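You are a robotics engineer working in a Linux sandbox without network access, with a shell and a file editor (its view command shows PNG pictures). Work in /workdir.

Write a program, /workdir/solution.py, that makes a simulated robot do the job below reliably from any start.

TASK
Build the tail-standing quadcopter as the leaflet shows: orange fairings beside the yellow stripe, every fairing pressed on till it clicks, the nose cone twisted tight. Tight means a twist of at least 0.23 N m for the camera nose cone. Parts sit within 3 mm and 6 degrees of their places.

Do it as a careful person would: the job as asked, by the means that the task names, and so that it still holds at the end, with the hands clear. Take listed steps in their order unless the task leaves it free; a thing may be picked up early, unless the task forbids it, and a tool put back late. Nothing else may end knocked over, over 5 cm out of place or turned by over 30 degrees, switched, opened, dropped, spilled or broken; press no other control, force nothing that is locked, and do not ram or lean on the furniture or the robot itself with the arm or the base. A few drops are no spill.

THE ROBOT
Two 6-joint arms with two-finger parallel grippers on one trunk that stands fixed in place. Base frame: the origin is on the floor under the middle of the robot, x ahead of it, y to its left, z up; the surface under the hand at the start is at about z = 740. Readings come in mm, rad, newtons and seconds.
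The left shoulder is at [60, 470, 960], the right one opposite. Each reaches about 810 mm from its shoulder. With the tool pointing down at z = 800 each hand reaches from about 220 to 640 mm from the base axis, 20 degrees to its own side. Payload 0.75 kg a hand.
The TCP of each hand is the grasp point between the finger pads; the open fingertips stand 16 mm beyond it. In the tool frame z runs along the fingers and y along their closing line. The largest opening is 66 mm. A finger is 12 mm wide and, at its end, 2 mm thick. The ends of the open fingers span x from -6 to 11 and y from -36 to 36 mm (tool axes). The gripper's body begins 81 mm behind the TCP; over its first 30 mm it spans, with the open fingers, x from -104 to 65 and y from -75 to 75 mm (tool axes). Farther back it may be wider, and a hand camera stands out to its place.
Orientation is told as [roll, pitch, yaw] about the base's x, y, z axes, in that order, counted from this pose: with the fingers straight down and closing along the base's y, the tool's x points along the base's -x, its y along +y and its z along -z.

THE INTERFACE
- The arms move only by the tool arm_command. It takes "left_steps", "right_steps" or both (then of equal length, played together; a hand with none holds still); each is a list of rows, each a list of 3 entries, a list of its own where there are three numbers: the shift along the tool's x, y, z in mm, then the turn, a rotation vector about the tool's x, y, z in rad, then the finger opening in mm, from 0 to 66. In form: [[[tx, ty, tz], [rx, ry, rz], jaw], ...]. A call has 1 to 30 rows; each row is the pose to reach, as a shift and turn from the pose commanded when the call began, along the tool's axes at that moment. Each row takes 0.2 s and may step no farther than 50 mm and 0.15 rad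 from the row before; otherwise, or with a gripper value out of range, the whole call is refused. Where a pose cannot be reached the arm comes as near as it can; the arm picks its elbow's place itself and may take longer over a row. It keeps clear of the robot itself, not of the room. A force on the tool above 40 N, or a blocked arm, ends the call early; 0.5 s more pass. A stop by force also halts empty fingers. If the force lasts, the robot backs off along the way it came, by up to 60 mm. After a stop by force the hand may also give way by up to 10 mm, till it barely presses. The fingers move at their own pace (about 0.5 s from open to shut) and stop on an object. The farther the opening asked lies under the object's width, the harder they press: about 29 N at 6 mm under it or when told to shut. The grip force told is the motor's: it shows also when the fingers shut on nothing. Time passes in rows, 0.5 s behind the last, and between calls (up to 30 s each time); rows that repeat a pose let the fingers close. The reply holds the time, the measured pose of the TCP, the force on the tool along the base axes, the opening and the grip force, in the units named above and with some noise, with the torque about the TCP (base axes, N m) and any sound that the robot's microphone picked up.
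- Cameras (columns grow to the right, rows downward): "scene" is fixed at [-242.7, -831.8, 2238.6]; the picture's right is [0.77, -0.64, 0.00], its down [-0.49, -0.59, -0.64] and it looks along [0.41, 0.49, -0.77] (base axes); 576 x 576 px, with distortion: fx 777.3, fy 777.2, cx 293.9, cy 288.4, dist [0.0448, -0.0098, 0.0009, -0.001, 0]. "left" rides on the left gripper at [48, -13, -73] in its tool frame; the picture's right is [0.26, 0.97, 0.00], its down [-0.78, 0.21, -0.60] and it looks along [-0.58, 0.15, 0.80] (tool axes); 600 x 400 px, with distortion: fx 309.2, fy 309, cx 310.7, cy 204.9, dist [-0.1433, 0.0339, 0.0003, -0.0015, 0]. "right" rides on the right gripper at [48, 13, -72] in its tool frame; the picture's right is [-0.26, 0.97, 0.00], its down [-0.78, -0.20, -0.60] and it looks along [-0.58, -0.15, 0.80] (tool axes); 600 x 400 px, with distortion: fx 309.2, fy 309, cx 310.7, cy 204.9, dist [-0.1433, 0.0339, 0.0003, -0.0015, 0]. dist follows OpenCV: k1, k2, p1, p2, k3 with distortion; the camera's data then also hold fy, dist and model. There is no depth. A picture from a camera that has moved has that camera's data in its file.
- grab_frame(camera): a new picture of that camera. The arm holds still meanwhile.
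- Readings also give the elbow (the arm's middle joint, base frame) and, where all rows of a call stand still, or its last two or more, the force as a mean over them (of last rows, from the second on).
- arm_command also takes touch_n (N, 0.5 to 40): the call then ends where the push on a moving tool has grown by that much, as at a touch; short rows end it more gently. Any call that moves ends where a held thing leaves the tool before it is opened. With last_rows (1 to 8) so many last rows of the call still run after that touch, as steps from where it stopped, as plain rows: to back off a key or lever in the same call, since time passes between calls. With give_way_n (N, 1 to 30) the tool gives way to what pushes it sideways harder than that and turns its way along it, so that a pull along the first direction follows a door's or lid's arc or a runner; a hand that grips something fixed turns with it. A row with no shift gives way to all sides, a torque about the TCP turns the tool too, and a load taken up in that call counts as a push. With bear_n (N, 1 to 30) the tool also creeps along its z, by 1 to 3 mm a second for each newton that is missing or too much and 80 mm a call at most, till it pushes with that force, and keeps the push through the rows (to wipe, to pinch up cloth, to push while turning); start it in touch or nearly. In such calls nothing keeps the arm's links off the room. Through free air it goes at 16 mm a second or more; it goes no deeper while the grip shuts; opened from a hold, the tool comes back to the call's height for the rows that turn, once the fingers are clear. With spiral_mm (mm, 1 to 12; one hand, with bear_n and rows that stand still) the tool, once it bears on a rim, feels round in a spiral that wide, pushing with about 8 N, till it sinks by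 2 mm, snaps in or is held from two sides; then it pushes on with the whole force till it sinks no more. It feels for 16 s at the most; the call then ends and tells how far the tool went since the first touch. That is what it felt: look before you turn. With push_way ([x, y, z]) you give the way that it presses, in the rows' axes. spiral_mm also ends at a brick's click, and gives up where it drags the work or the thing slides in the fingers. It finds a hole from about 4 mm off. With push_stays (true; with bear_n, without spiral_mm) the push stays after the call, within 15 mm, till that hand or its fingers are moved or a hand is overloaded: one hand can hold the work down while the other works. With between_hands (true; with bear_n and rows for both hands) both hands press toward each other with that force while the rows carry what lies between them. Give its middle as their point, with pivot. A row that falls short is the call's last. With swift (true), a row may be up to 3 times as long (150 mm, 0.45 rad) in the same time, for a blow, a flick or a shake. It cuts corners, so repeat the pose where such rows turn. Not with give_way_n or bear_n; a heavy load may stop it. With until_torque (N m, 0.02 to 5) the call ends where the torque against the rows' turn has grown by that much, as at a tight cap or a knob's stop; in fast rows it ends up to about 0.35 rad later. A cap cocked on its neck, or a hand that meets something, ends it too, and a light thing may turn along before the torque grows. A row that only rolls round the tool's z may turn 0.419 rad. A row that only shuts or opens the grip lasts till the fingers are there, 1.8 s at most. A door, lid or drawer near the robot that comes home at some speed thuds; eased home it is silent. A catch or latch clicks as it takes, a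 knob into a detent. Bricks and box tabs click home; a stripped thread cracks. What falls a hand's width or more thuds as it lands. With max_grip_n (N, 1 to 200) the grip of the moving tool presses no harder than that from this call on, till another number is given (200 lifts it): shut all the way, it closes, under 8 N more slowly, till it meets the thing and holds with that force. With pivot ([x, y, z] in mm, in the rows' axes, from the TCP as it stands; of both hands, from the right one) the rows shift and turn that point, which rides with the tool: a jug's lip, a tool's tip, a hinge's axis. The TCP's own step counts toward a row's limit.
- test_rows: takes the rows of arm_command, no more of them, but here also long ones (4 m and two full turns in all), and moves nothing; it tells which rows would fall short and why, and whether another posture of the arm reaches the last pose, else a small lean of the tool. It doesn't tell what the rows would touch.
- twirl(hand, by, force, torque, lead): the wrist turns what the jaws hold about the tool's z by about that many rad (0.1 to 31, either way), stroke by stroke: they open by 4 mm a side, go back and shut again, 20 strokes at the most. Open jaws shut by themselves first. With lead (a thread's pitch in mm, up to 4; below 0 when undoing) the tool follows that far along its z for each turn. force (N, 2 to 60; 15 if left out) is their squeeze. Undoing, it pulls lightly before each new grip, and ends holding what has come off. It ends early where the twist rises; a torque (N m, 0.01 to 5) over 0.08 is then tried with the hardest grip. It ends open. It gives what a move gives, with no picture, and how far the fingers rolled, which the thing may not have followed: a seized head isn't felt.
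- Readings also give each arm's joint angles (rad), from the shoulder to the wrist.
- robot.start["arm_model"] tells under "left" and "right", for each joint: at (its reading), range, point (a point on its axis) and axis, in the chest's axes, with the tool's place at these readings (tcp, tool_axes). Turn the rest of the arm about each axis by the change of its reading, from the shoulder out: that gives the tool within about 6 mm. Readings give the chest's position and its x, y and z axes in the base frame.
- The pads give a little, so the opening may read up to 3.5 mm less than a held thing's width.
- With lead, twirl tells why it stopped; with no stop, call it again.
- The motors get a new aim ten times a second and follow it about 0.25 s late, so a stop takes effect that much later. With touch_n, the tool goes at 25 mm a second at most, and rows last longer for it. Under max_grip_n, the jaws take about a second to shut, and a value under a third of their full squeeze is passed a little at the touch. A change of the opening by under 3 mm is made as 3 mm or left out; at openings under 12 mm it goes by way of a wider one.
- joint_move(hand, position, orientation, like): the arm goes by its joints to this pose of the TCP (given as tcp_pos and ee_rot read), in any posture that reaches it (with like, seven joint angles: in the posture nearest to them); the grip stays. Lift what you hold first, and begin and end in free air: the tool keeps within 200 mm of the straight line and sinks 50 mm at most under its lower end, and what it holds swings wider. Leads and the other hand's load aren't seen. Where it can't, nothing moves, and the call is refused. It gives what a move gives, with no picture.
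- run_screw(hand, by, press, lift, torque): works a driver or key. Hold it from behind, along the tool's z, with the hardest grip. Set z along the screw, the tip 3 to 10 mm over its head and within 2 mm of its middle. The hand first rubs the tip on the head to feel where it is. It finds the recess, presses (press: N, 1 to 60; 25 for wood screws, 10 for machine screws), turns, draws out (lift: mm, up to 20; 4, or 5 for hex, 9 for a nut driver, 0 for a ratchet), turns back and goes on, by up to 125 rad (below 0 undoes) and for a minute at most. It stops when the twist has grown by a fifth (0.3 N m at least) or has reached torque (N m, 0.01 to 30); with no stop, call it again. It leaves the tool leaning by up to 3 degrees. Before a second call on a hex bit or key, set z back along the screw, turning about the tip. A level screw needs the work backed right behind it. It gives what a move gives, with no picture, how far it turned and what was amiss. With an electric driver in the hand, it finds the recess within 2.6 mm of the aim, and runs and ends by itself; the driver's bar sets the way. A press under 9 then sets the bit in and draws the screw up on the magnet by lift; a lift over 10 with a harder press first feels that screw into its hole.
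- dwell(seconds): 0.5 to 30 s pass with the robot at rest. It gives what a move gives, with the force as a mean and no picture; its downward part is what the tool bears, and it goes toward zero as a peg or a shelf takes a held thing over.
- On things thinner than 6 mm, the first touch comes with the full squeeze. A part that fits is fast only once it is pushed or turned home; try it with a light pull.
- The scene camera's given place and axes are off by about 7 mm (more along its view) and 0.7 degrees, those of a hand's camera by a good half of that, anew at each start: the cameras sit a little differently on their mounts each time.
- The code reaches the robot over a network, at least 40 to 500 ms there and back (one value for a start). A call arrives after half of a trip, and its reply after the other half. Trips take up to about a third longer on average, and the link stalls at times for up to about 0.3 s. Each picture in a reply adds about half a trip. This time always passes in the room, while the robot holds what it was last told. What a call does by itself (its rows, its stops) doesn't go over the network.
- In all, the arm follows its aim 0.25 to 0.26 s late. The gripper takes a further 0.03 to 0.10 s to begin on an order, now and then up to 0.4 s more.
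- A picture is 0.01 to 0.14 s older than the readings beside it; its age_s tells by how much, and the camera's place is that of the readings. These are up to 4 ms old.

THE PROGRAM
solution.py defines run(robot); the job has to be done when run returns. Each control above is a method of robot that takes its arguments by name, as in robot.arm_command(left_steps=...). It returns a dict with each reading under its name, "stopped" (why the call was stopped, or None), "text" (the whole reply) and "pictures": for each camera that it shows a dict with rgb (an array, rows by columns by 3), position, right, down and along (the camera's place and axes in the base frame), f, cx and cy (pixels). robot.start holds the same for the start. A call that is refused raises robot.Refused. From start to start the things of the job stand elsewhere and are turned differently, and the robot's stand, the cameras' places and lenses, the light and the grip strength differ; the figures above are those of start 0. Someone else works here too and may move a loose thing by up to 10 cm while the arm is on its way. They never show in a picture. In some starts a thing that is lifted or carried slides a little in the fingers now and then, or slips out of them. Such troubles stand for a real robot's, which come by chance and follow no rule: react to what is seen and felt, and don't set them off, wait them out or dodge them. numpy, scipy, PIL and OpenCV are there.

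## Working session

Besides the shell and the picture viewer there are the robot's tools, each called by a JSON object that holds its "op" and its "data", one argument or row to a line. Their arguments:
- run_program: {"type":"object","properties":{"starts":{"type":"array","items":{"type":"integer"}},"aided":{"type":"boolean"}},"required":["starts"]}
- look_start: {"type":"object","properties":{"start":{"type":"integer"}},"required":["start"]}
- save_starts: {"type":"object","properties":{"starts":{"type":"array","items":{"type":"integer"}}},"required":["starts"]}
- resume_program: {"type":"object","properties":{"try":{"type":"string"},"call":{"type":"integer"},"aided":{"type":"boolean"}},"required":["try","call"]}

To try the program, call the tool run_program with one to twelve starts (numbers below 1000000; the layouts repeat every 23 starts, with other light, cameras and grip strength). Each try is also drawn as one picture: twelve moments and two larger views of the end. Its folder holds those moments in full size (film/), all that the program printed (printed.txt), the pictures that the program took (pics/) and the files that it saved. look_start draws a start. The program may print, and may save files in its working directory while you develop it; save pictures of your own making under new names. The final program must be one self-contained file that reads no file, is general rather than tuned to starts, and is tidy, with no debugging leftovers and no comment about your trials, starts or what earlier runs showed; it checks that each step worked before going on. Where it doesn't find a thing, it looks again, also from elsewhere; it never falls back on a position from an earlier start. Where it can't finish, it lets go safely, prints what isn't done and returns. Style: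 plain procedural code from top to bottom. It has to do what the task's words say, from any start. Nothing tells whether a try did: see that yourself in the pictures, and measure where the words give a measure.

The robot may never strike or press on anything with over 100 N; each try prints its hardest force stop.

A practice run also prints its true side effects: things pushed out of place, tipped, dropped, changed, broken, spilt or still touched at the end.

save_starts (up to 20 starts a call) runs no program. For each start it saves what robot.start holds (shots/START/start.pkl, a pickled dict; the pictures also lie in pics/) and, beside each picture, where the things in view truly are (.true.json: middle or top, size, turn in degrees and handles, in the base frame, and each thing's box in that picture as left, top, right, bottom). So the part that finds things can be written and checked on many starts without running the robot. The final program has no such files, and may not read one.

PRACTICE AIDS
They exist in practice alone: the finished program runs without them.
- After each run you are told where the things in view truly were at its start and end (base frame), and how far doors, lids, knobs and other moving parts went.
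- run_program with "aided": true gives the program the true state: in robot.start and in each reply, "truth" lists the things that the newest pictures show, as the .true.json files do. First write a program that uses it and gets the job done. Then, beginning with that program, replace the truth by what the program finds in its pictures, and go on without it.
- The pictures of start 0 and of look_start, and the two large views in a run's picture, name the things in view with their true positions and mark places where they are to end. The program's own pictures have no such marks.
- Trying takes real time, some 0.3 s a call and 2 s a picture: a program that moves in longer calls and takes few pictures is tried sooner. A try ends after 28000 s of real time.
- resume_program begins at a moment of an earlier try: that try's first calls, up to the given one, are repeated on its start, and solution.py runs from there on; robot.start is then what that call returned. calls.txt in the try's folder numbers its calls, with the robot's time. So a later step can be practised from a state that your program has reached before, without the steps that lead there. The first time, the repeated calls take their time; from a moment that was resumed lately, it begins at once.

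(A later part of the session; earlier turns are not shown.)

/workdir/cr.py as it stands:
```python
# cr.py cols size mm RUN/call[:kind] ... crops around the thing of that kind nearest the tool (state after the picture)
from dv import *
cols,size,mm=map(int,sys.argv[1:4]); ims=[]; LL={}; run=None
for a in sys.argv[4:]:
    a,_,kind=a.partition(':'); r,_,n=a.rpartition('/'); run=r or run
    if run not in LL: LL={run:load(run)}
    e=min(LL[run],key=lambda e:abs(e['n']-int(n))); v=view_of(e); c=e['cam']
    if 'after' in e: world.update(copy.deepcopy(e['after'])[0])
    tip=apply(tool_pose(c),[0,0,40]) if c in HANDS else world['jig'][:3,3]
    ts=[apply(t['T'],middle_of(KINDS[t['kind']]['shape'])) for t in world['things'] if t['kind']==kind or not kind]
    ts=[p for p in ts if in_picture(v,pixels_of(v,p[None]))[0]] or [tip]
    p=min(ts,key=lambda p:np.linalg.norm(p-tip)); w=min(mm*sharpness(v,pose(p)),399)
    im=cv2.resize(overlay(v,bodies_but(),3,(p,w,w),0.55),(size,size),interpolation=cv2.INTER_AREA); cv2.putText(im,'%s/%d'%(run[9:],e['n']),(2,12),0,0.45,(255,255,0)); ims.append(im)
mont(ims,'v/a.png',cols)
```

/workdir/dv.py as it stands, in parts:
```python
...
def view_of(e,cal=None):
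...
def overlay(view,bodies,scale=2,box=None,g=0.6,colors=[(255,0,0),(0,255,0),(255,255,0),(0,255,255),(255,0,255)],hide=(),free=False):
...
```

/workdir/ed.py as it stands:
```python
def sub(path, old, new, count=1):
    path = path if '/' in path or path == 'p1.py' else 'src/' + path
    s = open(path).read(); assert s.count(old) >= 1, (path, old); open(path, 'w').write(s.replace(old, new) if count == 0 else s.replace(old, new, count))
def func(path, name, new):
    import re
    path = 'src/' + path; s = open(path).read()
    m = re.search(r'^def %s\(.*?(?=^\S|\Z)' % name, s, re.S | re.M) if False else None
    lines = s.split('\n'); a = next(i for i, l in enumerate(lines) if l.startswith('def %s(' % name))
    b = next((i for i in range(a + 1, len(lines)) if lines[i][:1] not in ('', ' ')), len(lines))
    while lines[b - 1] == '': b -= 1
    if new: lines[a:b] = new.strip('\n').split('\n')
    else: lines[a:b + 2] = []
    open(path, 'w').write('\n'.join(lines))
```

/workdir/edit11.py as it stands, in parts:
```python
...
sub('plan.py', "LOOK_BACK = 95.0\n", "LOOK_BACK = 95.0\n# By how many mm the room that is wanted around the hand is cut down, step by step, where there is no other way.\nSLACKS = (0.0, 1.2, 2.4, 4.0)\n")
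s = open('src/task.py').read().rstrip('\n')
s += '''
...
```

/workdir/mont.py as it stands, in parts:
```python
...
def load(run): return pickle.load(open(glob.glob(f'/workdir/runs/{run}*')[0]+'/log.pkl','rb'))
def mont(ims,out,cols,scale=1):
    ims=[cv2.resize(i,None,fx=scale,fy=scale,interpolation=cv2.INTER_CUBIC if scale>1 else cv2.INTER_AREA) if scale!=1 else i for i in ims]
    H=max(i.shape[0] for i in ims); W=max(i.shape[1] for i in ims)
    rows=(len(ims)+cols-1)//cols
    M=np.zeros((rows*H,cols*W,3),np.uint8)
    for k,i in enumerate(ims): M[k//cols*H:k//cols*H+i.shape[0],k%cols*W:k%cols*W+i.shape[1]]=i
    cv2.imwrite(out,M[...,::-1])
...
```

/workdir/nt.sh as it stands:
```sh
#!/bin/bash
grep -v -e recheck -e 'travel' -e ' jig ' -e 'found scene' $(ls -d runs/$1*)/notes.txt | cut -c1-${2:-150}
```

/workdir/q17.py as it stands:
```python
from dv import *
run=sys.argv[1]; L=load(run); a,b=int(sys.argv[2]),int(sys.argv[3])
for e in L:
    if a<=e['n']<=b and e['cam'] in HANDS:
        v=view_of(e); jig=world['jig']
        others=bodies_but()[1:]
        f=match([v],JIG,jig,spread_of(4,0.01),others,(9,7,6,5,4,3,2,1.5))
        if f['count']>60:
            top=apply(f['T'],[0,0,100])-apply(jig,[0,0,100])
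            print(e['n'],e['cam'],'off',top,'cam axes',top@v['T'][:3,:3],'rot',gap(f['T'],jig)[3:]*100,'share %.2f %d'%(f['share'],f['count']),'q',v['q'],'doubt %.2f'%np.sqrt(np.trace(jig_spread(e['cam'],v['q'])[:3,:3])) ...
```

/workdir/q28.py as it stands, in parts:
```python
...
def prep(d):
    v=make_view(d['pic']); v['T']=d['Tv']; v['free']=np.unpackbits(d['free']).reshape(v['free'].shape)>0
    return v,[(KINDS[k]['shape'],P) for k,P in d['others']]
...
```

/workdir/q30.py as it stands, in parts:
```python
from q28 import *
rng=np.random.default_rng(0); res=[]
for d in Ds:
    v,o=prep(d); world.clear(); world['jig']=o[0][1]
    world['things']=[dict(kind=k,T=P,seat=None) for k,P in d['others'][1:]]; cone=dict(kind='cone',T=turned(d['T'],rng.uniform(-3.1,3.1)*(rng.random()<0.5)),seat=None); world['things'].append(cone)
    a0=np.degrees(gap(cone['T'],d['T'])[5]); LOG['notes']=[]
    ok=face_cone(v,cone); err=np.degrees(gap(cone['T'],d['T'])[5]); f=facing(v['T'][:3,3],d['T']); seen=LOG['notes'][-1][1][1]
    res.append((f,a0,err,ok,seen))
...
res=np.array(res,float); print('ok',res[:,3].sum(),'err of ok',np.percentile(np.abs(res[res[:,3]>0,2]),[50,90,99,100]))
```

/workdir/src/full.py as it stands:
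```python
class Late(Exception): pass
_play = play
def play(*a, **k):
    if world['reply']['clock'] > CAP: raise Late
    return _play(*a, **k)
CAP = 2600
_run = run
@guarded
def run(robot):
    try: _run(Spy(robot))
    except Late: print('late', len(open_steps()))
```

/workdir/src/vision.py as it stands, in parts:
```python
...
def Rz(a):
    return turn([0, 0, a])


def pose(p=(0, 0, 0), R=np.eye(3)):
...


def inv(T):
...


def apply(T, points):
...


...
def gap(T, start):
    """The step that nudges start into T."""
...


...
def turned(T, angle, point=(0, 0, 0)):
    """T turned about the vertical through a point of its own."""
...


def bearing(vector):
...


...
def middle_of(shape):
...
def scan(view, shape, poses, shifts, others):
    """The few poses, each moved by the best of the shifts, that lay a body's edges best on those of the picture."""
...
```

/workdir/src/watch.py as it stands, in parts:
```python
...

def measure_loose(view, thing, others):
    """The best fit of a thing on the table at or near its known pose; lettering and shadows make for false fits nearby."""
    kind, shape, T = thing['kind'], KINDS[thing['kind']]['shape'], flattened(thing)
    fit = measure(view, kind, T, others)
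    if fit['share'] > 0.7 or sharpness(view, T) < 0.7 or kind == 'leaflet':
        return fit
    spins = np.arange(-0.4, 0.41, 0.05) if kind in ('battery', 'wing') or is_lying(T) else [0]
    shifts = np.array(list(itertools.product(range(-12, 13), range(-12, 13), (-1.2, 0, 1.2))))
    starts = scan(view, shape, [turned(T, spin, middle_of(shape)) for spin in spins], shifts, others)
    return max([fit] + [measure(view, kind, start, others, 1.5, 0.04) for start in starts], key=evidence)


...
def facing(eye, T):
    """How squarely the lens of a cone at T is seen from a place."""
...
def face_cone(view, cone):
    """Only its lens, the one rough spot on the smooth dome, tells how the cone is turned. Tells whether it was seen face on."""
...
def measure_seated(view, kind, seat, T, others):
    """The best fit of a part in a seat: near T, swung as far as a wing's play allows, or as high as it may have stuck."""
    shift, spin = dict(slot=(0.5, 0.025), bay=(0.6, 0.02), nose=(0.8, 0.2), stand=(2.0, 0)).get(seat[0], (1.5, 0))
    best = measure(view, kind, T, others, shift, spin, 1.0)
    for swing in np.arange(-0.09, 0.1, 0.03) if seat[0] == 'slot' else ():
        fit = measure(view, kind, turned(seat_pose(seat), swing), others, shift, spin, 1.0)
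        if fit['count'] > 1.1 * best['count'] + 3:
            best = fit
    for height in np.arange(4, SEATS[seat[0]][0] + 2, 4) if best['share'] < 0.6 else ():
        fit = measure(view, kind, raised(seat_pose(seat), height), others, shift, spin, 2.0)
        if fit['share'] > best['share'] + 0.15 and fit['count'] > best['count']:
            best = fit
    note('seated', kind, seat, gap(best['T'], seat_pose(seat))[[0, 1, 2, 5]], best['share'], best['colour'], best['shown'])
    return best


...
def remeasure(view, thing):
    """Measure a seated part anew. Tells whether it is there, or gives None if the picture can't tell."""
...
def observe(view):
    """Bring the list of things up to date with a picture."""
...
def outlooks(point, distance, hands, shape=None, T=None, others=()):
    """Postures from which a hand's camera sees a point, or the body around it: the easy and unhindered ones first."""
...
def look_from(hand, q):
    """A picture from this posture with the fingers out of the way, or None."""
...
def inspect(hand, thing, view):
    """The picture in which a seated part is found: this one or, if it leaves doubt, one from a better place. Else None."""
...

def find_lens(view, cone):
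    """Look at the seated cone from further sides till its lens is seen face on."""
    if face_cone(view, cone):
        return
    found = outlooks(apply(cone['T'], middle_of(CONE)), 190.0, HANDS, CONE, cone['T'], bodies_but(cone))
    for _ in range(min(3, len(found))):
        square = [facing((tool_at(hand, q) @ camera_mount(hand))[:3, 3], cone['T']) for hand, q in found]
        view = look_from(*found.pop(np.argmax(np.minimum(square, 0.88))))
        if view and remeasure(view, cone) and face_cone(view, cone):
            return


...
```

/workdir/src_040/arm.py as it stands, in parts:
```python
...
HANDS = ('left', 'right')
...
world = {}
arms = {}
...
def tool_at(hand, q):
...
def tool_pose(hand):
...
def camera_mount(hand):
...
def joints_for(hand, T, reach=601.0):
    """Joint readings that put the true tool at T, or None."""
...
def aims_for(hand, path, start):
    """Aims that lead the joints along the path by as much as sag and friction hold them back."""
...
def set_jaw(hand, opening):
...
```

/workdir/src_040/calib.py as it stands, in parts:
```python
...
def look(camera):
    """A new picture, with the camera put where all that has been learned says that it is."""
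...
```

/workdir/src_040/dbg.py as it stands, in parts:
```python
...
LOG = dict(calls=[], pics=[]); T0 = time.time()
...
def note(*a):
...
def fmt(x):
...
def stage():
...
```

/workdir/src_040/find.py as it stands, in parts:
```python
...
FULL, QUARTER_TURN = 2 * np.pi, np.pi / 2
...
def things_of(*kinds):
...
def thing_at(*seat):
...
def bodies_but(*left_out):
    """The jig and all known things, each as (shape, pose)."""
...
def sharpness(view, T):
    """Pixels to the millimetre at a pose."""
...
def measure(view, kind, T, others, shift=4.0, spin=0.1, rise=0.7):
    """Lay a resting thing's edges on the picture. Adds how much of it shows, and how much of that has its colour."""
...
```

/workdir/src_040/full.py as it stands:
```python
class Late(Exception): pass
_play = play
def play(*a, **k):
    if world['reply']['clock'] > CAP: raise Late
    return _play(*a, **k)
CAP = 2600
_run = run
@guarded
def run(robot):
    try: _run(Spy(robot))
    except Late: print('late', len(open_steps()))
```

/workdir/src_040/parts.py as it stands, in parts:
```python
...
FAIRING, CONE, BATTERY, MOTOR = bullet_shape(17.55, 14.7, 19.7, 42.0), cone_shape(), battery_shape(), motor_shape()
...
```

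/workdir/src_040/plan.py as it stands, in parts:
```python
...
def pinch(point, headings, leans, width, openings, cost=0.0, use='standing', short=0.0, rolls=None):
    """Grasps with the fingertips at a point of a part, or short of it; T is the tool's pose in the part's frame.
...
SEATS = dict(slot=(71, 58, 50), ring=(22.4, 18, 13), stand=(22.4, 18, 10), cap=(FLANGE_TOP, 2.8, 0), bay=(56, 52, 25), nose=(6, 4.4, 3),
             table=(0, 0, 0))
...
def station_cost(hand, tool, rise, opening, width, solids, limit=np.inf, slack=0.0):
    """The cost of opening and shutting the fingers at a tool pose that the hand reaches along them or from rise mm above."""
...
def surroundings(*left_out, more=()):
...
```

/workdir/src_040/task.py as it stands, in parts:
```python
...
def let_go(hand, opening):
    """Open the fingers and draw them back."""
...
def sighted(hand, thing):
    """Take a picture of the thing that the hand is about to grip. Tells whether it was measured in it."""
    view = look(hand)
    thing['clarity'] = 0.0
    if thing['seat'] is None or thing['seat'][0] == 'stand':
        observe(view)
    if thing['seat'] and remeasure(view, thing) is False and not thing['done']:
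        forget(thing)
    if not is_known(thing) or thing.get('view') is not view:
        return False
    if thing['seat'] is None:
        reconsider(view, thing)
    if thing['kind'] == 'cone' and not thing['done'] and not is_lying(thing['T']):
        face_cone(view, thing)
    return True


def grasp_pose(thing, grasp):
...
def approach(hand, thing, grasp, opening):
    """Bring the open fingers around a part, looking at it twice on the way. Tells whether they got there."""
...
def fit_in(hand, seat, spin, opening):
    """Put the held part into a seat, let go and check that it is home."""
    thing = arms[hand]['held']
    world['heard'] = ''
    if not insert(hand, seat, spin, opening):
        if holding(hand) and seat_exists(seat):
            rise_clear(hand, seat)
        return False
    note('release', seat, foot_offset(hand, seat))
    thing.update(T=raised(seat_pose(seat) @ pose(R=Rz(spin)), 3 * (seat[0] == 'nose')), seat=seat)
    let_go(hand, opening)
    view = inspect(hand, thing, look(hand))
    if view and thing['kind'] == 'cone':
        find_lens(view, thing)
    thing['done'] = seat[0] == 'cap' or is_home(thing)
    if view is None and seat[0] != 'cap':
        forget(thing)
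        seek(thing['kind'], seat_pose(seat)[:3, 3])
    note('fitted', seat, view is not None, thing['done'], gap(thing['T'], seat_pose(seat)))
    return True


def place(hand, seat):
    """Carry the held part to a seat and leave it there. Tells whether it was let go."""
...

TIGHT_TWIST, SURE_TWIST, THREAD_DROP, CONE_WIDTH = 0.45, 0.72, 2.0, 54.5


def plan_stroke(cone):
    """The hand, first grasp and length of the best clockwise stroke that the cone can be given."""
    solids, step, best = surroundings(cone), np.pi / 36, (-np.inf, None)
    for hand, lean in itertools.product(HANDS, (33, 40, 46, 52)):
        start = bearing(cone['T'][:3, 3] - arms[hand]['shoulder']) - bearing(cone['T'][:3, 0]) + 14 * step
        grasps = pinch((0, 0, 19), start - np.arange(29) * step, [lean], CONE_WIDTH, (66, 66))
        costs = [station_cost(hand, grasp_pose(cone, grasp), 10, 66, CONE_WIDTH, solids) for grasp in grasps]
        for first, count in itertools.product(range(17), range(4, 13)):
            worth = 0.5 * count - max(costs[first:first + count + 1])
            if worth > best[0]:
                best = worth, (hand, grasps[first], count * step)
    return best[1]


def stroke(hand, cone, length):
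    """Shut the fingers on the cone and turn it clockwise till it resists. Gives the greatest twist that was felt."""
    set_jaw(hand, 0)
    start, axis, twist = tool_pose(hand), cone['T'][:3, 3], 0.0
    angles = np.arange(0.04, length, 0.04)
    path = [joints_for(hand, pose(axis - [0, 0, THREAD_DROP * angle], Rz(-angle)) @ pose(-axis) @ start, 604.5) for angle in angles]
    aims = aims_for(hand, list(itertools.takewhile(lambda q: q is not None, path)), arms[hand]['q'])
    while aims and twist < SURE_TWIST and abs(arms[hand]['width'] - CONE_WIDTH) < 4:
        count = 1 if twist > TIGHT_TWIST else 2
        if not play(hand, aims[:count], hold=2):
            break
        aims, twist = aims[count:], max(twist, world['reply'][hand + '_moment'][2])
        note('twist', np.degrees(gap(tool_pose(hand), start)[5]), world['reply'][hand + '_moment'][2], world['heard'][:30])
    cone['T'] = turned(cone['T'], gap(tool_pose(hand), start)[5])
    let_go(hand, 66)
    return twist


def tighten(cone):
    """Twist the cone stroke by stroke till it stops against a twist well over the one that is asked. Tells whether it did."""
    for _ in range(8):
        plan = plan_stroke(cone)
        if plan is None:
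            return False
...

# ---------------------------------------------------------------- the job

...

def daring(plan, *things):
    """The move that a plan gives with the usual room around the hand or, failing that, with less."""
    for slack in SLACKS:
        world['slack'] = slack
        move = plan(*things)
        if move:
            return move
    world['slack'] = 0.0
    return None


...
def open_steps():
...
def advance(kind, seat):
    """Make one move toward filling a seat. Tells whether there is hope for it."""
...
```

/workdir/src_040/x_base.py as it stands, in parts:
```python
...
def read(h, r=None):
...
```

```bash
cd /workdir && sed -i "s/v,o=prep(d); world.clear()/v,o=prep(d); v['camera']='left'; world.clear()/" q30.py && time python3 q30.py
```

```text
034_start70 560 facing 0.96 sharp 1.32 start 0 err 0.0 False False
034_start71 428 facing 0.79 sharp 0.97 start 0 err 0.0 False False
034_start72 343 facing 0.64 sharp 0.97 start 0 err -12.9 True False
034_start81 57 facing 0.84 sharp 1.32 start 159 err 159.5 False False
034_start90 561 facing 0.88 sharp 1.45 start 0 err 7.1 True True
036_start101 789 facing 1.00 sharp 1.51 start 138 err 137.9 False False
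036_start104 66 facing 0.90 sharp 1.52 start 0 err 0.0 False False
036_start104 671 facing 0.56 sharp 1.58 start 98 err 17.9 True False
036_start104 674 facing 0.89 sharp 1.58 start 0 err 6.7 True True
036_start104 676 facing 0.91 sharp 2.27 start 0 err 7.0 True True
036_start104 699 facing 0.96 sharp 1.60 start 0 err 11.8 True True
036_start104 701 facing 0.75 sharp 1.58 start -65 err 12.5 True True
036_start104 703 facing 0.70 sharp 2.23 start 0 err 12.7 True True
036_start106 342 facing 0.92 sharp 0.99 start 0 err 0.0 False False
036_start106 643 facing 0.98 sharp 1.51 start 0 err -5.2 True True
036_start108 371 facing 0.87 sharp 1.09 start 0 err 0.0 False False
036_start108 431 facing 0.85 sharp 1.57 start 0 err 0.0 False False
036_start109 506 facing 0.94 sharp 0.97 start -33 err -33.1 False False
036_start109 512 facing 0.92 sharp 1.02 start 0 err 0.0 False False
036_start109 579 facing 0.95 sharp 0.97 start 0 err 0.0 False False
036_start109 584 facing 0.92 sharp 1.03 start 0 err 0.0 False False
036_start109 613 facing 0.91 sharp 0.99 start 122 err 122.1 False False
036_start109 658 facing 0.87 sharp 1.33 start 0 err 65.7 True False
036_start110 342 facing 0.86 sharp 1.04 start 0 err 0.0 False False
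036_start110 394 facing 0.49 sharp 0.95 start 0 err -15.9 True False
036_start110 396 facing 0.44 sharp 1.14 start 177 err -26.6 True False
036_start110 572 facing 0.78 sharp 1.52 start 142 err 4.1 True False
036_start118 330 facing 0.70 sharp 0.94 start 0 err -4.2 True False
036_start118 335 facing 0.69 sharp 0.99 start 0 err -12.3 True False
040_start138 369 facing 0.93 sharp 1.98 start 28 err 28.4 False False
040_start138 421 facing 0.70 sharp 1.11 start 169 err -12.3 True False
040_start151 313 facing 0.85 sharp 1.02 start 0 err 0.0 False False
040_start151 315 facing 0.89 sharp 1.17 start 10 err 9.9 False False
040_start151 571 facing 0.77 sharp 1.56 start 0 err 7.4 True False
040_start153 63 facing 0.48 sharp 1.54 start 0 err 8.8 True False
040_start153 495 facing 0.63 sharp 1.66 start -127 err 10.2 True False
040_start153 711 facing 0.41 sharp 2.02 start 0 err 6.0 True False
040_start153 741 facing 0.60 sharp 2.01 start -134 err 38.7 True False
040_start159 507 facing 0.95 sharp 1.56 start 152 err 151.9 False False
ok 168.0 err of ok [ 0.36  1.84 12.01 12.71]
real	0m56.802s
user	0m57.024s
sys	0m0.128s
```

```bash
cd /workdir && cat > q31.py <<'EOF'
from q28 import *
ims=[]
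for a in sys.argv[1:]:
    r,n=a.split('/'); d=[d for d in Ds if d['run']==r.replace('_','_start') and d['n']==int(n)][0]
    v,o=prep(d); v['camera']='left'; world.clear(); world['jig']=o[0][1]
    world['things']=[dict(kind=k,T=P,seat=None) for k,P in d['others'][1:]]; cone=dict(kind='cone',T=d['T'],seat=None); world['things'].append(cone)
    face_cone(v,cone); p=apply(cone['T'],[0,0,50]); w=min(70*sharpness(v,pose(p)),399)
    print(a,'label %.1f found %.1f'%(np.degrees(bearing(d['T'][:3,0])),np.degrees(bearing(cone['T'][:3,0]))))
    im=cv2.resize(overlay(v,[(CONE,cone['T'])],4,(p,w,w),0.5),(250,250),interpolation=cv2.INTER_AREA); cv2.putText(im,a,(2,12),0,0.45,(255,255,0)); ims.append(im)
mont(ims,'v/a.png',5)
EOF
python3 q31.py 034_90/561 036_104/674 036_104/699 036_106/643 040_151/571 040_153/741 036_109/658 036_101/789 040_138/369 040_159/507
```

```text
034_90/561 label 15.8 found 23.0
036_104/674 label 95.8 found 102.6
036_104/699 label 31.2 found 43.0
036_106/643 label 96.4 found 91.3
040_151/571 label 90.3 found 97.7
040_153/741 label -175.8 found -175.9
036_109/658 label 28.2 found 93.9
036_101/789 label -16.5 found -16.5
040_138/369 label 11.7 found 11.7
040_159/507 label 16.5 found 16.5
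```

View /workdir/v/a.png

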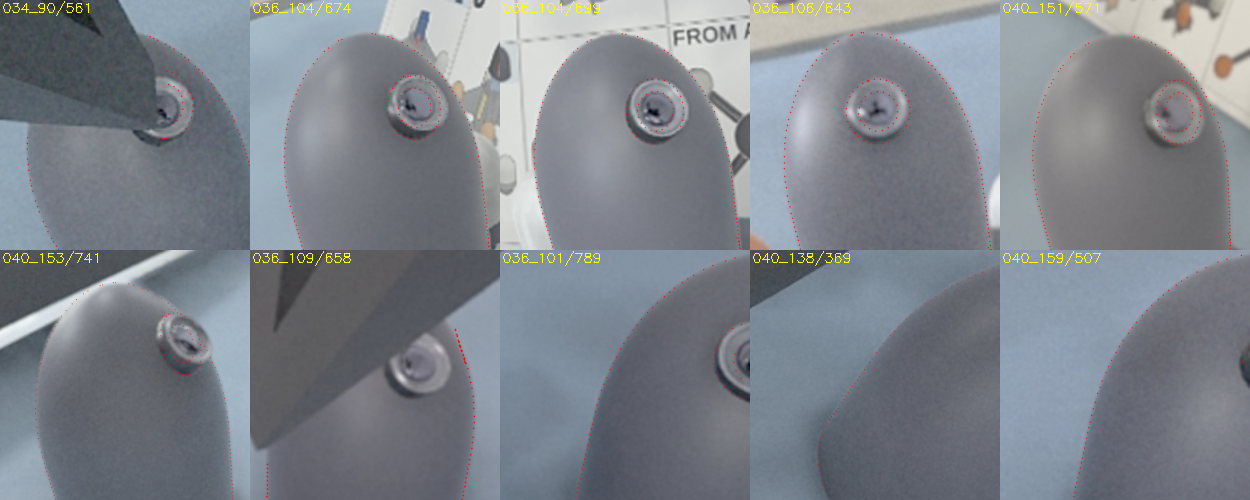

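```bash
cd /workdir && python3 -c "
from ed import *
sub('watch.py', \"cone['T']) > 0.75\", \"cone['T']) > 0.8\")" && python3 cr.py 3 400 130 040_start153/301:motor 313:motor 317:motor; grep -E "^(2[0-9]|3[0-9]|4[0-9]|30[0-9]|31[0-9]) (recheck|found).* stand" runs/040_start153/notes.txt | cut -c1-120
```

```text
25 recheck stand [0.17 -7.7 1.0 0.01] 0.84 0.68 0.99 0.97
```

View /workdir/v/a.png

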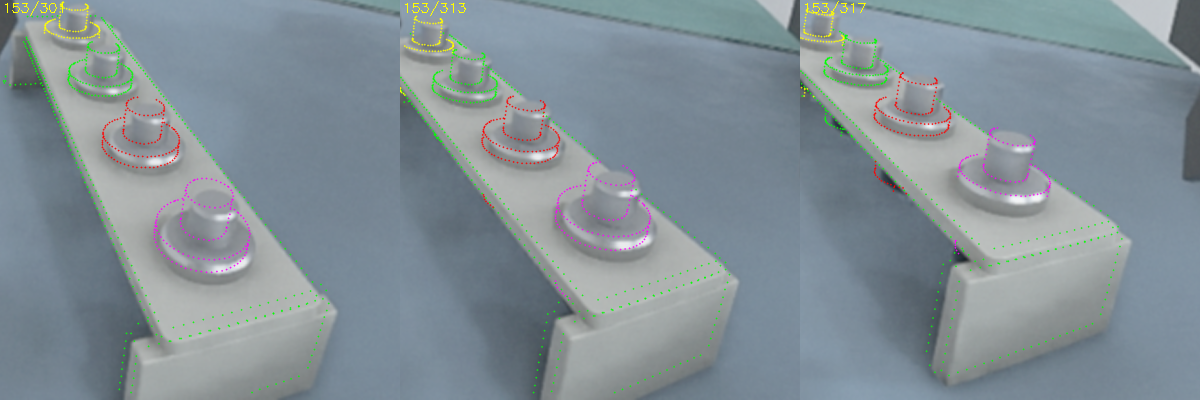

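```bash
cd /workdir && cat > edit13.py <<'EOF'
from ed import *
sub('task.py', '''    thing['clarity'] = 0.0
    if thing['seat'] is None or thing['seat'][0] == 'stand':
        observe(view)
''', '''    if thing['seat'] is None or thing['seat'][0] == 'stand':
        for loose in things_of('stand') if thing['seat'] else [thing]:
            loose['clarity'] = 0.0
        observe(view)
''')
sub('watch.py', '''    for height in np.arange(4, SEATS[seat[0]][0] + 2, 4) if best['share'] < 0.6 else ():
''', '''    if seat[0] == 'stand' and best['share'] < 0.6:
        best = max([best] + [measure(view, kind, start, others, 1.5, 0, 1.0) for start in scan(view, MOTOR, [T], shifts_within(8), others)], key=evidence)
    for height in np.arange(4, SEATS[seat[0]][0] + 2, 4) if best['share'] < 0.6 else ():
''')
sub('watch.py', '''    shifts = np.array(list(itertools.product(range(-12, 13), range(-12, 13), (-1.2, 0, 1.2))))
    starts = scan(view, shape, [turned(T, spin, middle_of(shape)) for spin in spins], shifts, others)
''', '''    starts = scan(view, shape, [turned(T, spin, middle_of(shape)) for spin in spins], shifts_within(12), others)
''')
sub('watch.py', '''def measure_loose(''', '''def shifts_within(reach):
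    return np.array(list(itertools.product(range(-reach, reach + 1), range(-reach, reach + 1), (-1.2, 0, 1.2))))


def measure_loose(''')
EOF
python3 edit13.py && cat > q32.py <<'EOF'
from dv import *
L={e['n']:e for e in load(sys.argv[1])}
for n in map(int,sys.argv[2:]):
    for forced in (0,1):
        v=view_of(L[n]); LOG['notes']=[]; m=thing_at('stand',0)
        if forced: things_of('stand')[0]['clarity']=0; observe(v)
        print(n,forced,remeasure(v,m),m['T'][:3,3]-[0,0,world['jig'][2,3]],' | '.join(' '.join(fmt(x) for x in a) for _,a in LOG['notes']))
EOF
python3 q32.py 040_start153 301 305 309 313 317 319; python3 q17.py 040_start153 0 52 | tail -20
```

```text
301 0 True [ 339.48 -188.98   38.43] seated motor (stand,0) [-2.8 3.9 -0.5 -0.00] 0.64 1.00 0.34
301 1 True [ 339.62 -190.29   37.4 ] recheck stand [-3.9 2.3 -1.5 -0.02] 0.34 0.69 0.94 0.52 | recheck orange [1.5 -0.11 -1.1 -0.00] 0.41 0.99 1.00 1.00 | seated motor (stand,0) [0.3 -0.5 0.02 -0.00] 0.66 1.00 0.34
305 0 True [ 339.51 -189.31   38.64] seated motor (stand,0) [-2.8 3.6 -0.3 -0.00] 0.60 1.00 0.34
305 1 True [ 339.63 -189.56   38.35] recheck stand [-1.5 -0.02 -0.5 -0.02] 0.38 0.77 0.99 0.56 | seated motor (stand,0) [-2.1 2.6 -0.02 -0.00] 0.60 1.00 0.34
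309 0 True [ 339.64 -188.53   38.63] seated motor (stand,0) [-2.6 4.4 -0.3 -0.00] 0.68 1.00 0.34
309 1 True [ 339.77 -189.8    37.67] recheck stand [-3.6 2.5 -1.4 -0.01] 0.33 0.71 0.94 0.53 | recheck orange [0.5 0.12 -0.12 0.00] 0.39 0.99 1.00 1.00 | seated motor (stand,0) [0.22 -0.17 0.24 0.00] 0.69 1.00 0.34
313 0 True [ 339.92 -188.72   38.29] seated motor (stand,0) [-2.3 4.2 -0.6 0.00] 0.66 1.00 0.34
313 1 True [ 339.85 -190.16   37.44] recheck stand [-3.4 1.8 -1.7 -0.01] 0.29 0.76 0.94 0.49 | recheck orange [-1.8 1.5 1.0 -0.00] 0.25 1.00 1.00 0.63 | seated motor (stand,0) [0.20 0.17 0.4 -0.00] 0.71 1.00 0.34
317 0 True [ 340.02 -188.99   38.75] seated motor (stand,0) [-2.2 3.9 -0.18 0.00] 0.64 0.99 0.34
317 1 True [ 339.92 -190.68   38.03] recheck stand [-3.3 0.7 -1.2 -0.01] 0.24 0.72 0.97 0.46 | recheck orange [1.1 -1.5 0.3 -0.00] 0.25 1.00 1.00 0.71 | seated motor (stand,0) [0.11 0.8 0.5 -0.00] 0.68 0.99 0.34
319 0 True [ 339.63 -190.45   37.57] seated motor (stand,0) [-2.6 2.5 -1.4 -0.00] 0.63 1.00 0.28
319 1 True [ 339.63 -190.26   37.64] recheck stand [-3.7 1.6 -1.6 -0.01] 0.26 0.75 0.91 0.46 | seated motor (stand,0) [0.17 0.3 0.3 -0.00] 0.61 1.00 0.34
7 right off [ 2.65  1.55 -0.16] cam axes [-0.83  1.28  2.67] rot [-2.06 -1.15 -0.86] share 0.15 154 q [ 0.8   0.26  1.66 -0.    0.8  -0.26] doubt 37.23
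9 right off [ 7.43  0.77 -4.07] cam axes [ 0.35 -2.41  8.16] rot [-0.56 -1.97 -4.21] share 0.22 271 q [ 1.14  0.52  1.52 -0.93  0.72  1.87] doubt 10.50
11 right off [1.41 5.13 4.13] cam axes [-6.56  0.66  1.37] rot [1.28 0.33 1.18] share 0.70 855 q [ 0.58  0.43  1.61  0.65  0.48 -2.86] doubt 4.70
13 right off [-0.93  0.38  0.47] cam axes [ 1.1  -0.04  0.16] rot [-0.07  0.11  0.21] share 0.68 795 q [ 0.4   0.89  0.81  0.73  1.47 -1.15] doubt 1.67
15 right off [0.58 0.56 1.35] cam axes [-1.19  0.89 -0.5 ] rot [ 0.05 -0.05  0.26] share 0.72 975 q [ 1.07  0.92  0.56 -0.65  1.61 -0.74] doubt 0.95
17 right off [ 0.34  0.07 -0.07] cam axes [0.05 0.17 0.31] rot [ 0.13  0.16 -0.05] share 0.74 887 q [ 0.6   0.43  1.59  0.8   0.75 -0.03] doubt 0.81
19 right off [-0.27 -0.14 -0.35] cam axes [-0.46 -0.03  0.01] rot [ 0.15  0.02 -0.18] share 0.70 900 q [ 1.02  0.44  1.57 -0.69  0.52  2.2 ] doubt 0.78
21 right off [ 0.23 -0.11 -0.8 ] cam axes [ 0.4  -0.48  0.56] rot [-0.11 -0.18 -0.07] share 0.73 924 q [ 1.14  0.67  1.19 -0.89  1.23 -0.29] doubt 0.77
23 right off [-0.19 -0.77  0.01] cam axes [-0.55 -0.34 -0.46] rot [-0.16 -0.26  0.01] share 0.67 334 q [ 0.57  0.33  1.54 -0.07  1.02 -0.27] doubt 0.82
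25 right off [-0.73 -0.86  0.11] cam axes [-0.27 -0.57 -0.94] rot [ 0.51 -0.48 -0.28] share 0.65 828 q [ 0.64 -0.24  2.25 -0.07  0.88 -0.27] doubt 0.93
30 left off [-2.12 -1.2   1.45] cam axes [-2.35  0.95 -1.27] rot [-0.48  1.75  0.2 ] share 0.82 838 q [-0.79  0.39  1.45  0.    0.87  0.25] doubt 35.88
32 left off [ 2.96  3.71 -4.42] cam axes [-0.79 -5.86 -2.66] rot [ 0.96  1.6  -0.35] share 0.80 837 q [-0.45  0.47  1.57 -0.9   0.7   2.44] doubt 8.42
34 left off [-0.87  0.54 -0.8 ] cam axes [ 1.29  0.12 -0.12] rot [ 0.85 -0.47  0.29] share 0.79 1001 q [-1.03  0.4   1.61  0.7   0.5  -2.34] doubt 4.23
36 left off [ 0.15 -1.17  0.45] cam axes [-0.71  1.04  0.12] rot [-0.12 -0.05 -0.01] share 0.74 848 q [-1.21  0.85  0.89  0.78  1.46 -0.64] doubt 1.34
38 left off [ 0.42 -0.14 -0.15] cam axes [0.39 0.14 0.22] rot [ 0.   -0.12  0.1 ] share 0.75 913 q [-0.35  0.87  0.86 -0.79  1.48  1.11] doubt 0.96
40 left off [ 0.12 -0.55  0.12] cam axes [-0.4  -0.24  0.33] rot [-0.04  0.01  0.07] share 0.77 874 q [-0.54  0.35  1.95 -1.62  0.61  0.87] doubt 0.87
42 left off [-0.42  0.09 -0.44] cam axes [-0.59 -0.15 -0.07] rot [-0.    0.18  0.  ] share 0.79 1017 q [-1.14  0.61  1.23  0.82  1.23  0.23] doubt 0.79
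44 left off [0.   0.1  0.12] cam axes [ 0.02  0.07 -0.14] rot [-0.1  -0.03  0.11] share 0.79 1014 q [-0.51  0.83  0.65 -0.6   1.58 -0.18] doubt 0.78
46 left off [ 0.36 -0.4  -0.72] cam axes [-0.14 -0.25  0.85] rot [ 0.17 -0.11  0.05] share 0.83 643 q [-0.56  0.28  1.57 -0.01  1.02  0.24] doubt 0.80
48 left off [-0.62  0.83 -0.1 ] cam axes [ 0.3  -0.68 -0.73] rot [-0.11 -0.08 -0.06] share 0.69 914 q [-0.62 -0.29  2.26 -0.01  0.91  0.26] doubt 0.91
```

```bash
cd /workdir && ./nt.sh 040_start159 130 | awk '($1>=478 && $1<=581)' ; ./nt.sh 040_start153 130 | awk '($1>=585 && $1<=632)' | grep -v fuselage
```

```text
478 CP 2 open 1087.10
478 MOVE battery right (table,295,120,60,z1.0) 9.94 56.00 [699.5 -75.6 739.7]
484 hover 1 [-0.3 -0.5 0.3]
485 gripped battery right 27.00 28.90
487 held battery [-0.9 3.6 0.8 0.01 0.03 -0.05] 0.87 144.61
487 no station
487 set aside (table,570,-180,60,z1.0) 1.19
490 held battery [0.05 -0.5 -0.17 -0.00 -0.00 -0.00] 0.89 145.00
498 CP 2 open 1132.10
498 MOVE battery right (bay,0) 0.73 33.00 [569.8 -178.6 738.7]
504 hover 1 [0.24 -0.6 0.21]
505 gripped battery right 26.90 28.60
507 held battery [-1.1 -0.17 2.3 -0.00 0.03 -0.03] 0.67 141.54
509 held battery [-0.7 0.02 0.00 0.00 0.00 -0.00] 0.66 139.54
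509 fuselage [0.02 0.05 0.16] 0.75 135.48
518 hover 7 [0.22 -0.3 -1.1]
521 held battery [-1.0 0.4 0.03 0.01 0.02 -0.01] 0.68 121.98
521 fuselage [0.4 0.3 0.09] 0.68 148.29
521 probe (bay,0) 0 [0.9 0.15 54.1] [5.8 4.9 8.5]
529 hover 6 [0.4 -0.06 -1.0]
531 held battery [-0.01 -0.04 -0.02 -0.00 0.00 -0.00] 0.64 116.76
531 fuselage [0.5 0.5 0.14] 0.68 141.95
531 probe (bay,0) 0 [1.7 -0.19 54.8] [5.2 4.6 5.9]
534 hover 1 [-0.16 0.14 -5.0]
537 held battery [-0.5 -0.04 0.05 -0.00 0.01 -0.00] 0.66 119.20
537 fuselage [0.6 0.5 -0.01] 0.67 144.28
537 probe (bay,0) 0 [0.8 -0.20 53.9] [5.8 5.6 9.0]
542 hover 3 [0.4 0.3 -0.3]
545 held battery [-1.7 -0.3 0.3 -0.01 0.03 0.00] 0.75 131.89
545 fuselage [1.0 0.9 0.17] 0.69 128.56
545 probe (bay,0) 1 [1.3 0.15 54.7] [1.9 2.1 9.5]
550 hover 3 [-0.4 0.02 -1.7]
553 held battery [-1.4 -0.24 0.20 -0.01 0.02 0.00] 0.76 133.41
553 fuselage [0.6 1.2 -0.02] 0.70 123.00
553 probe (bay,0) 1 [1.0 0.10 54.8] [4.7 4.5 9.1]
563 hover 8 [-1.8 2.5 -0.3]
564 held battery [-0.07 0.5 0.08 0.01 -0.00 0.01] 0.72 152.69
564 fuselage [-0.14 0.3 0.14] 0.73 126.05
564 probe (bay,0) 1 [1.6 4.1 58.6] [2.0 1.7 2.7]
570 hover 4 [0.20 -0.6 -0.3]
573 held battery [0.02 -0.3 -0.11 -0.00 0.00 -0.01] 0.77 128.70
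573 fuselage [-0.4 -0.04 0.19] 0.63 139.01
573 probe (bay,0) 1 [0.7 -0.14 50.0] [3.0 2.1 2.7]
576 release (bay,0) [1.2 0.6 17.4]
580 seated battery (bay,0) [-0.04 -0.11 -0.7 -0.01] 0.87 0.75 0.18
580 fitted (bay,0) True True [-0.04 -0.11 -0.7 0.00 -0.00 -0.01]
581 CP 1 open 1321.10
581 MOVE cone right (nose,0) 0.23 33.00 [668.3 -247.7 739.6]
585 CP 2 open 1228.70
585 MOVE battery right (bay,0) 0.23 33.00 [294.9 60.2 738.0]
592 hover 2 [-1.0 -0.4 0.07]
593 gripped battery right 26.90 27.90
595 held battery [0.3 -1.4 0.6 -0.02 -0.01 0.02] 0.91 146.94
597 held battery [-0.5 -0.5 -0.3 -0.01 0.01 0.01] 0.80 165.34
605 hover 6 [0.4 0.5 1.5]
608 held battery [-0.22 -0.13 0.14 0.00 0.00 0.00] 0.78 133.00
608 probe (bay,0) 0 [0.7 0.8 50.7] [1.7 0.9 4.0]
609 held up [0.5 1.1 43.4] 4.74
611 held up [0.7 1.5 35.9] 5.11
613 held up [0.9 1.6 29.0] 5.42
616 held battery [0.03 -0.9 0.04 -0.02 -0.00 0.00] 0.82 165.00
621 hover 2 [-0.21 0.10 -0.5]
624 held battery [-0.09 -0.8 0.19 -0.00 -0.00 -0.00] 0.87 115.94
624 probe (bay,0) 0 [-0.3 0.6 48.9] [2.6 1.4 3.3]
626 held up [0.4 0.5 32.8] 7.88
628 release (bay,0) [0.4 0.9 26.7]
632 seated battery (bay,0) [-0.7 0.3 -0.9 -1.6] 0.72 0.86 0.18
632 fitted (bay,0) True True [-0.7 0.3 -0.9 0.00 -0.00 -1.6]
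```

```bash
cd /workdir && cat > edit14.py <<'EOF'
from ed import *
s = open('src/task.py').read()
a = s.index('TIGHT_TWIST, SURE_TWIST'); b = s.index('# ---------------------------------------------------------------- the job')
s = s[:a] + '''TIGHT_TWIST, SURE_TWIST, THREAD_DROP, CONE_WIDTH = 0.45, 0.72, 2.0, 54.5
CLOCKWISE, ANTICLOCKWISE = -1, 1


def plan_stroke(cone, way):
    """The hand, first grasp and length of the best stroke that the cone can be given this way round, or None."""
    solids, step, best = surroundings(cone), np.pi / 36, (-np.inf, None)
    for hand, lean in itertools.product(HANDS, (33, 40, 46, 52)):
        outward = bearing(cone['T'][:3, 3] - arms[hand]['shoulder']) - bearing(cone['T'][:3, 0])
        grasps = pinch((0, 0, 19), outward + way * np.arange(-14, 15) * step, [lean], CONE_WIDTH, (66, 66))
        costs = [station_cost(hand, grasp_pose(cone, grasp), 10, 66, CONE_WIDTH, solids) for grasp in grasps]
        for first, count in itertools.product(range(17), range(4, 13)):
            worth = 0.5 * count - max(costs[first:first + count + 1])
            if worth > best[0]:
                best = worth, (hand, grasps[first], count * step)
    return best[1]


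def turn_cone(hand, cone, way, length):
    """Shut the fingers on the cone and turn it till it resists. Gives the greatest twist that was felt.

    The thread takes only while the cone rests on it, so a clockwise turn is aimed a little too low."""
    set_jaw(hand, 0)
    start, axis, twist = tool_pose(hand), cone['T'][:3, 3], 0.0
    low = axis - [0, 0, 4 * (way == CLOCKWISE)]
    angles = way * np.arange(0.04, length, 0.04)
    path = [joints_for(hand, pose(low + [0, 0, THREAD_DROP * angle], Rz(angle)) @ pose(-axis) @ start, 604.5) for angle in angles]
    aims = aims_for(hand, list(itertools.takewhile(lambda q: q is not None, path)), arms[hand]['q'])
    while aims and twist < SURE_TWIST and abs(arms[hand]['width'] - CONE_WIDTH) < 4:
        count = 1 if twist > TIGHT_TWIST else 2
        if not play(hand, aims[:count], hold=2):
            break
        aims, twist = aims[count:], max(twist, world['reply'][hand + '_moment'][2])
        note('twist', np.degrees(gap(tool_pose(hand), start)[5]), world['reply'][hand + '_moment'][2], world['heard'][:30])
    cone['T'] = turned(cone['T'], gap(tool_pose(hand), start)[5])
    let_go(hand, 66)
    return twist


def lens_bearing(cone):
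    """How far the cone's lens is turned from the stripe."""
    return bearing((inv(world['fuselage']) @ cone['T'])[:3, 0])


def stroke(cone, way):
    """Give the cone one stroke and look at it. Gives the twist that was felt, or 0 if the cone isn't seen in its seat."""
    plan = daring(plan_stroke, cone, way)
    if plan is None or not approach(plan[0], cone, plan[1], 66):
        return 0.0
    twist = turn_cone(plan[0], cone, way, plan[2])
    view = inspect(plan[0], cone, look(plan[0]))
    if view:
        face_cone(view, cone)
    note('stroke', plan[0], twist, np.degrees(lens_bearing(cone)), cone['T'][2, 3] - world['jig'][2, 3])
    return twist if view else 0.0


def tighten(cone):
    """Twist the cone stroke by stroke till it stops against a twist well over the one that is asked. Tells whether it did."""
    for _ in range(8):
        before = cone['T']
        twist = stroke(cone, CLOCKWISE)
        if twist > SURE_TWIST or (twist > TIGHT_TWIST and abs(gap(cone['T'], before)[5]) < 0.1):
            return True
    return False


def is_askew(cone):
    """Whether the tightened cone's lens is seen to have ended beside the stripe instead of over it."""
    return abs(lens_bearing(cone)) > 0.09 and find_lens(cone) and abs(lens_bearing(cone)) > 0.09


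def loosen(cone):
    """Turn the cone back till it is off its thread, so that it can be set on afresh."""
    tight = lens_bearing(cone)
    for _ in range(5):
        if (lens_bearing(cone) - tight + 0.5) % FULL < QUARTER_TURN + 0.7:
            stroke(cone, ANTICLOCKWISE)
    cone['done'] = False


''' + s[b:]
open('src/task.py', 'w').write(s)
func('watch.py', 'find_lens', '''
def find_lens(cone):
    """Look at the seated cone from one side after another till its lens is seen face on. Tells whether it was."""
    found = outlooks(apply(cone['T'], middle_of(CONE)), 190.0, HANDS, CONE, cone['T'], bodies_but(cone))
    for _ in range(min(3, len(found))):
        square = [facing((tool_at(hand, q) @ camera_mount(hand))[:3, 3], cone['T']) for hand, q in found]
        view = look_from(*found.pop(np.argmax(np.minimum(square, 0.9))))
        if view and remeasure(view, cone) and face_cone(view, cone):
            return True
    return False
''')
sub('task.py', '''    if view and thing['kind'] == 'cone':
        find_lens(view, thing)
''', '''    if view and thing['kind'] == 'cone' and not face_cone(view, thing):
        find_lens(thing)
''')
func('task.py', 'build', '''
def fill_seats():
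    """Do the leaflet's steps in their order. Tells whether every part is in its place."""
    for _ in range(70):
        if not (open_steps() and advance(*open_steps()[0])):
            break
        stage()
    return not open_steps()


def build():
    """Fit all parts and tighten the nose cone. Gives a list of what isn't done."""
    stage()
    make_room()
    for tries_left in (2, 1, 0):
        if not fill_seats():
            return ['%s in %s %d' % (kind, *seat) for kind, seat in open_steps()] + ['nose cone twisted tight']
        cone = thing_at('nose', 0)
        if not tighten(cone):
            return ['nose cone twisted tight']
        if not is_askew(cone):
            return []
        if tries_left:
            loosen(cone)
    return ["nose cone's lens over the stripe"]
''')
open('src/e42.py', 'w').write('''
_steps = steps
def steps(): return _steps()[-1:]
def make_room(): pass
_seat_pose = seat_pose; WRONG = [0.3]
def seat_pose(seat): return _seat_pose(seat) @ pose(R=Rz(WRONG[0] * (seat[0] == 'nose')))
_loosen = loosen
def loosen(cone): WRONG[0] = 0; _loosen(cone)
''')
EOF
python3 edit14.py && sed -i 's/^def daring/def daring/' src/task.py && ./mk.sh dbg.py e42.py full.py && python3 lint.py | grep -v "unused local"; sed -n '/^def daring/,/^def make_room/p' src/task.py
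```

```text
unused: ['D', 'checkpoint', 'finger_shape', 'os', 'restore', 'sys', 'tag', 'truth']
def daring(plan, *things):
    """The move that a plan gives with the usual room around the hand or, failing that, with less."""
    for slack in SLACKS:
        world['slack'] = slack
        move = plan(*things)
        if move:
            return move
    world['slack'] = 0.0
    return None


def make_room():
```

```bash
cd /workdir && cat > edit15.py <<'EOF'
from ed import *
func('task.py', 'loosen', '''
def loosen(cone):
    """Turn the cone back till it is seen to be off its thread, so that it can be set on afresh."""
    off_thread = lens_bearing(cone) + QUARTER_TURN + 0.2
    for _ in range(4):
        stroke(cone, ANTICLOCKWISE, off_thread + 0.15 - lens_bearing(cone))
        if find_lens(cone) and lens_bearing(cone) > off_thread:
            cone['done'] = False
            return
''')
func('task.py', 'stroke', '''
def stroke(cone, way, longest=FULL):
    """Give the cone one stroke and look at it. Gives the twist that was felt, or 0 if the cone isn't seen in its seat."""
    plan = daring(plan_stroke, cone, way)
    if plan is None:
        return 0.0
    hand, grasp, length = plan
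    if not approach(hand, cone, grasp, 66):
        return 0.0
    twist = turn_cone(hand, cone, way, min(length, longest))
    view = inspect(hand, cone, look(hand))
    note('stroke', hand, twist, np.degrees(lens_bearing(cone)), cone['T'][2, 3] - world['jig'][2, 3])
    return twist if view else 0.0
''')
EOF
python3 edit15.py && ./mk.sh dbg.py e42.py full.py && python3 lint.py | grep -v "unused local"
```

```text
unused: ['D', 'checkpoint', 'finger_shape', 'os', 'restore', 'sys', 'tag', 'truth']
```

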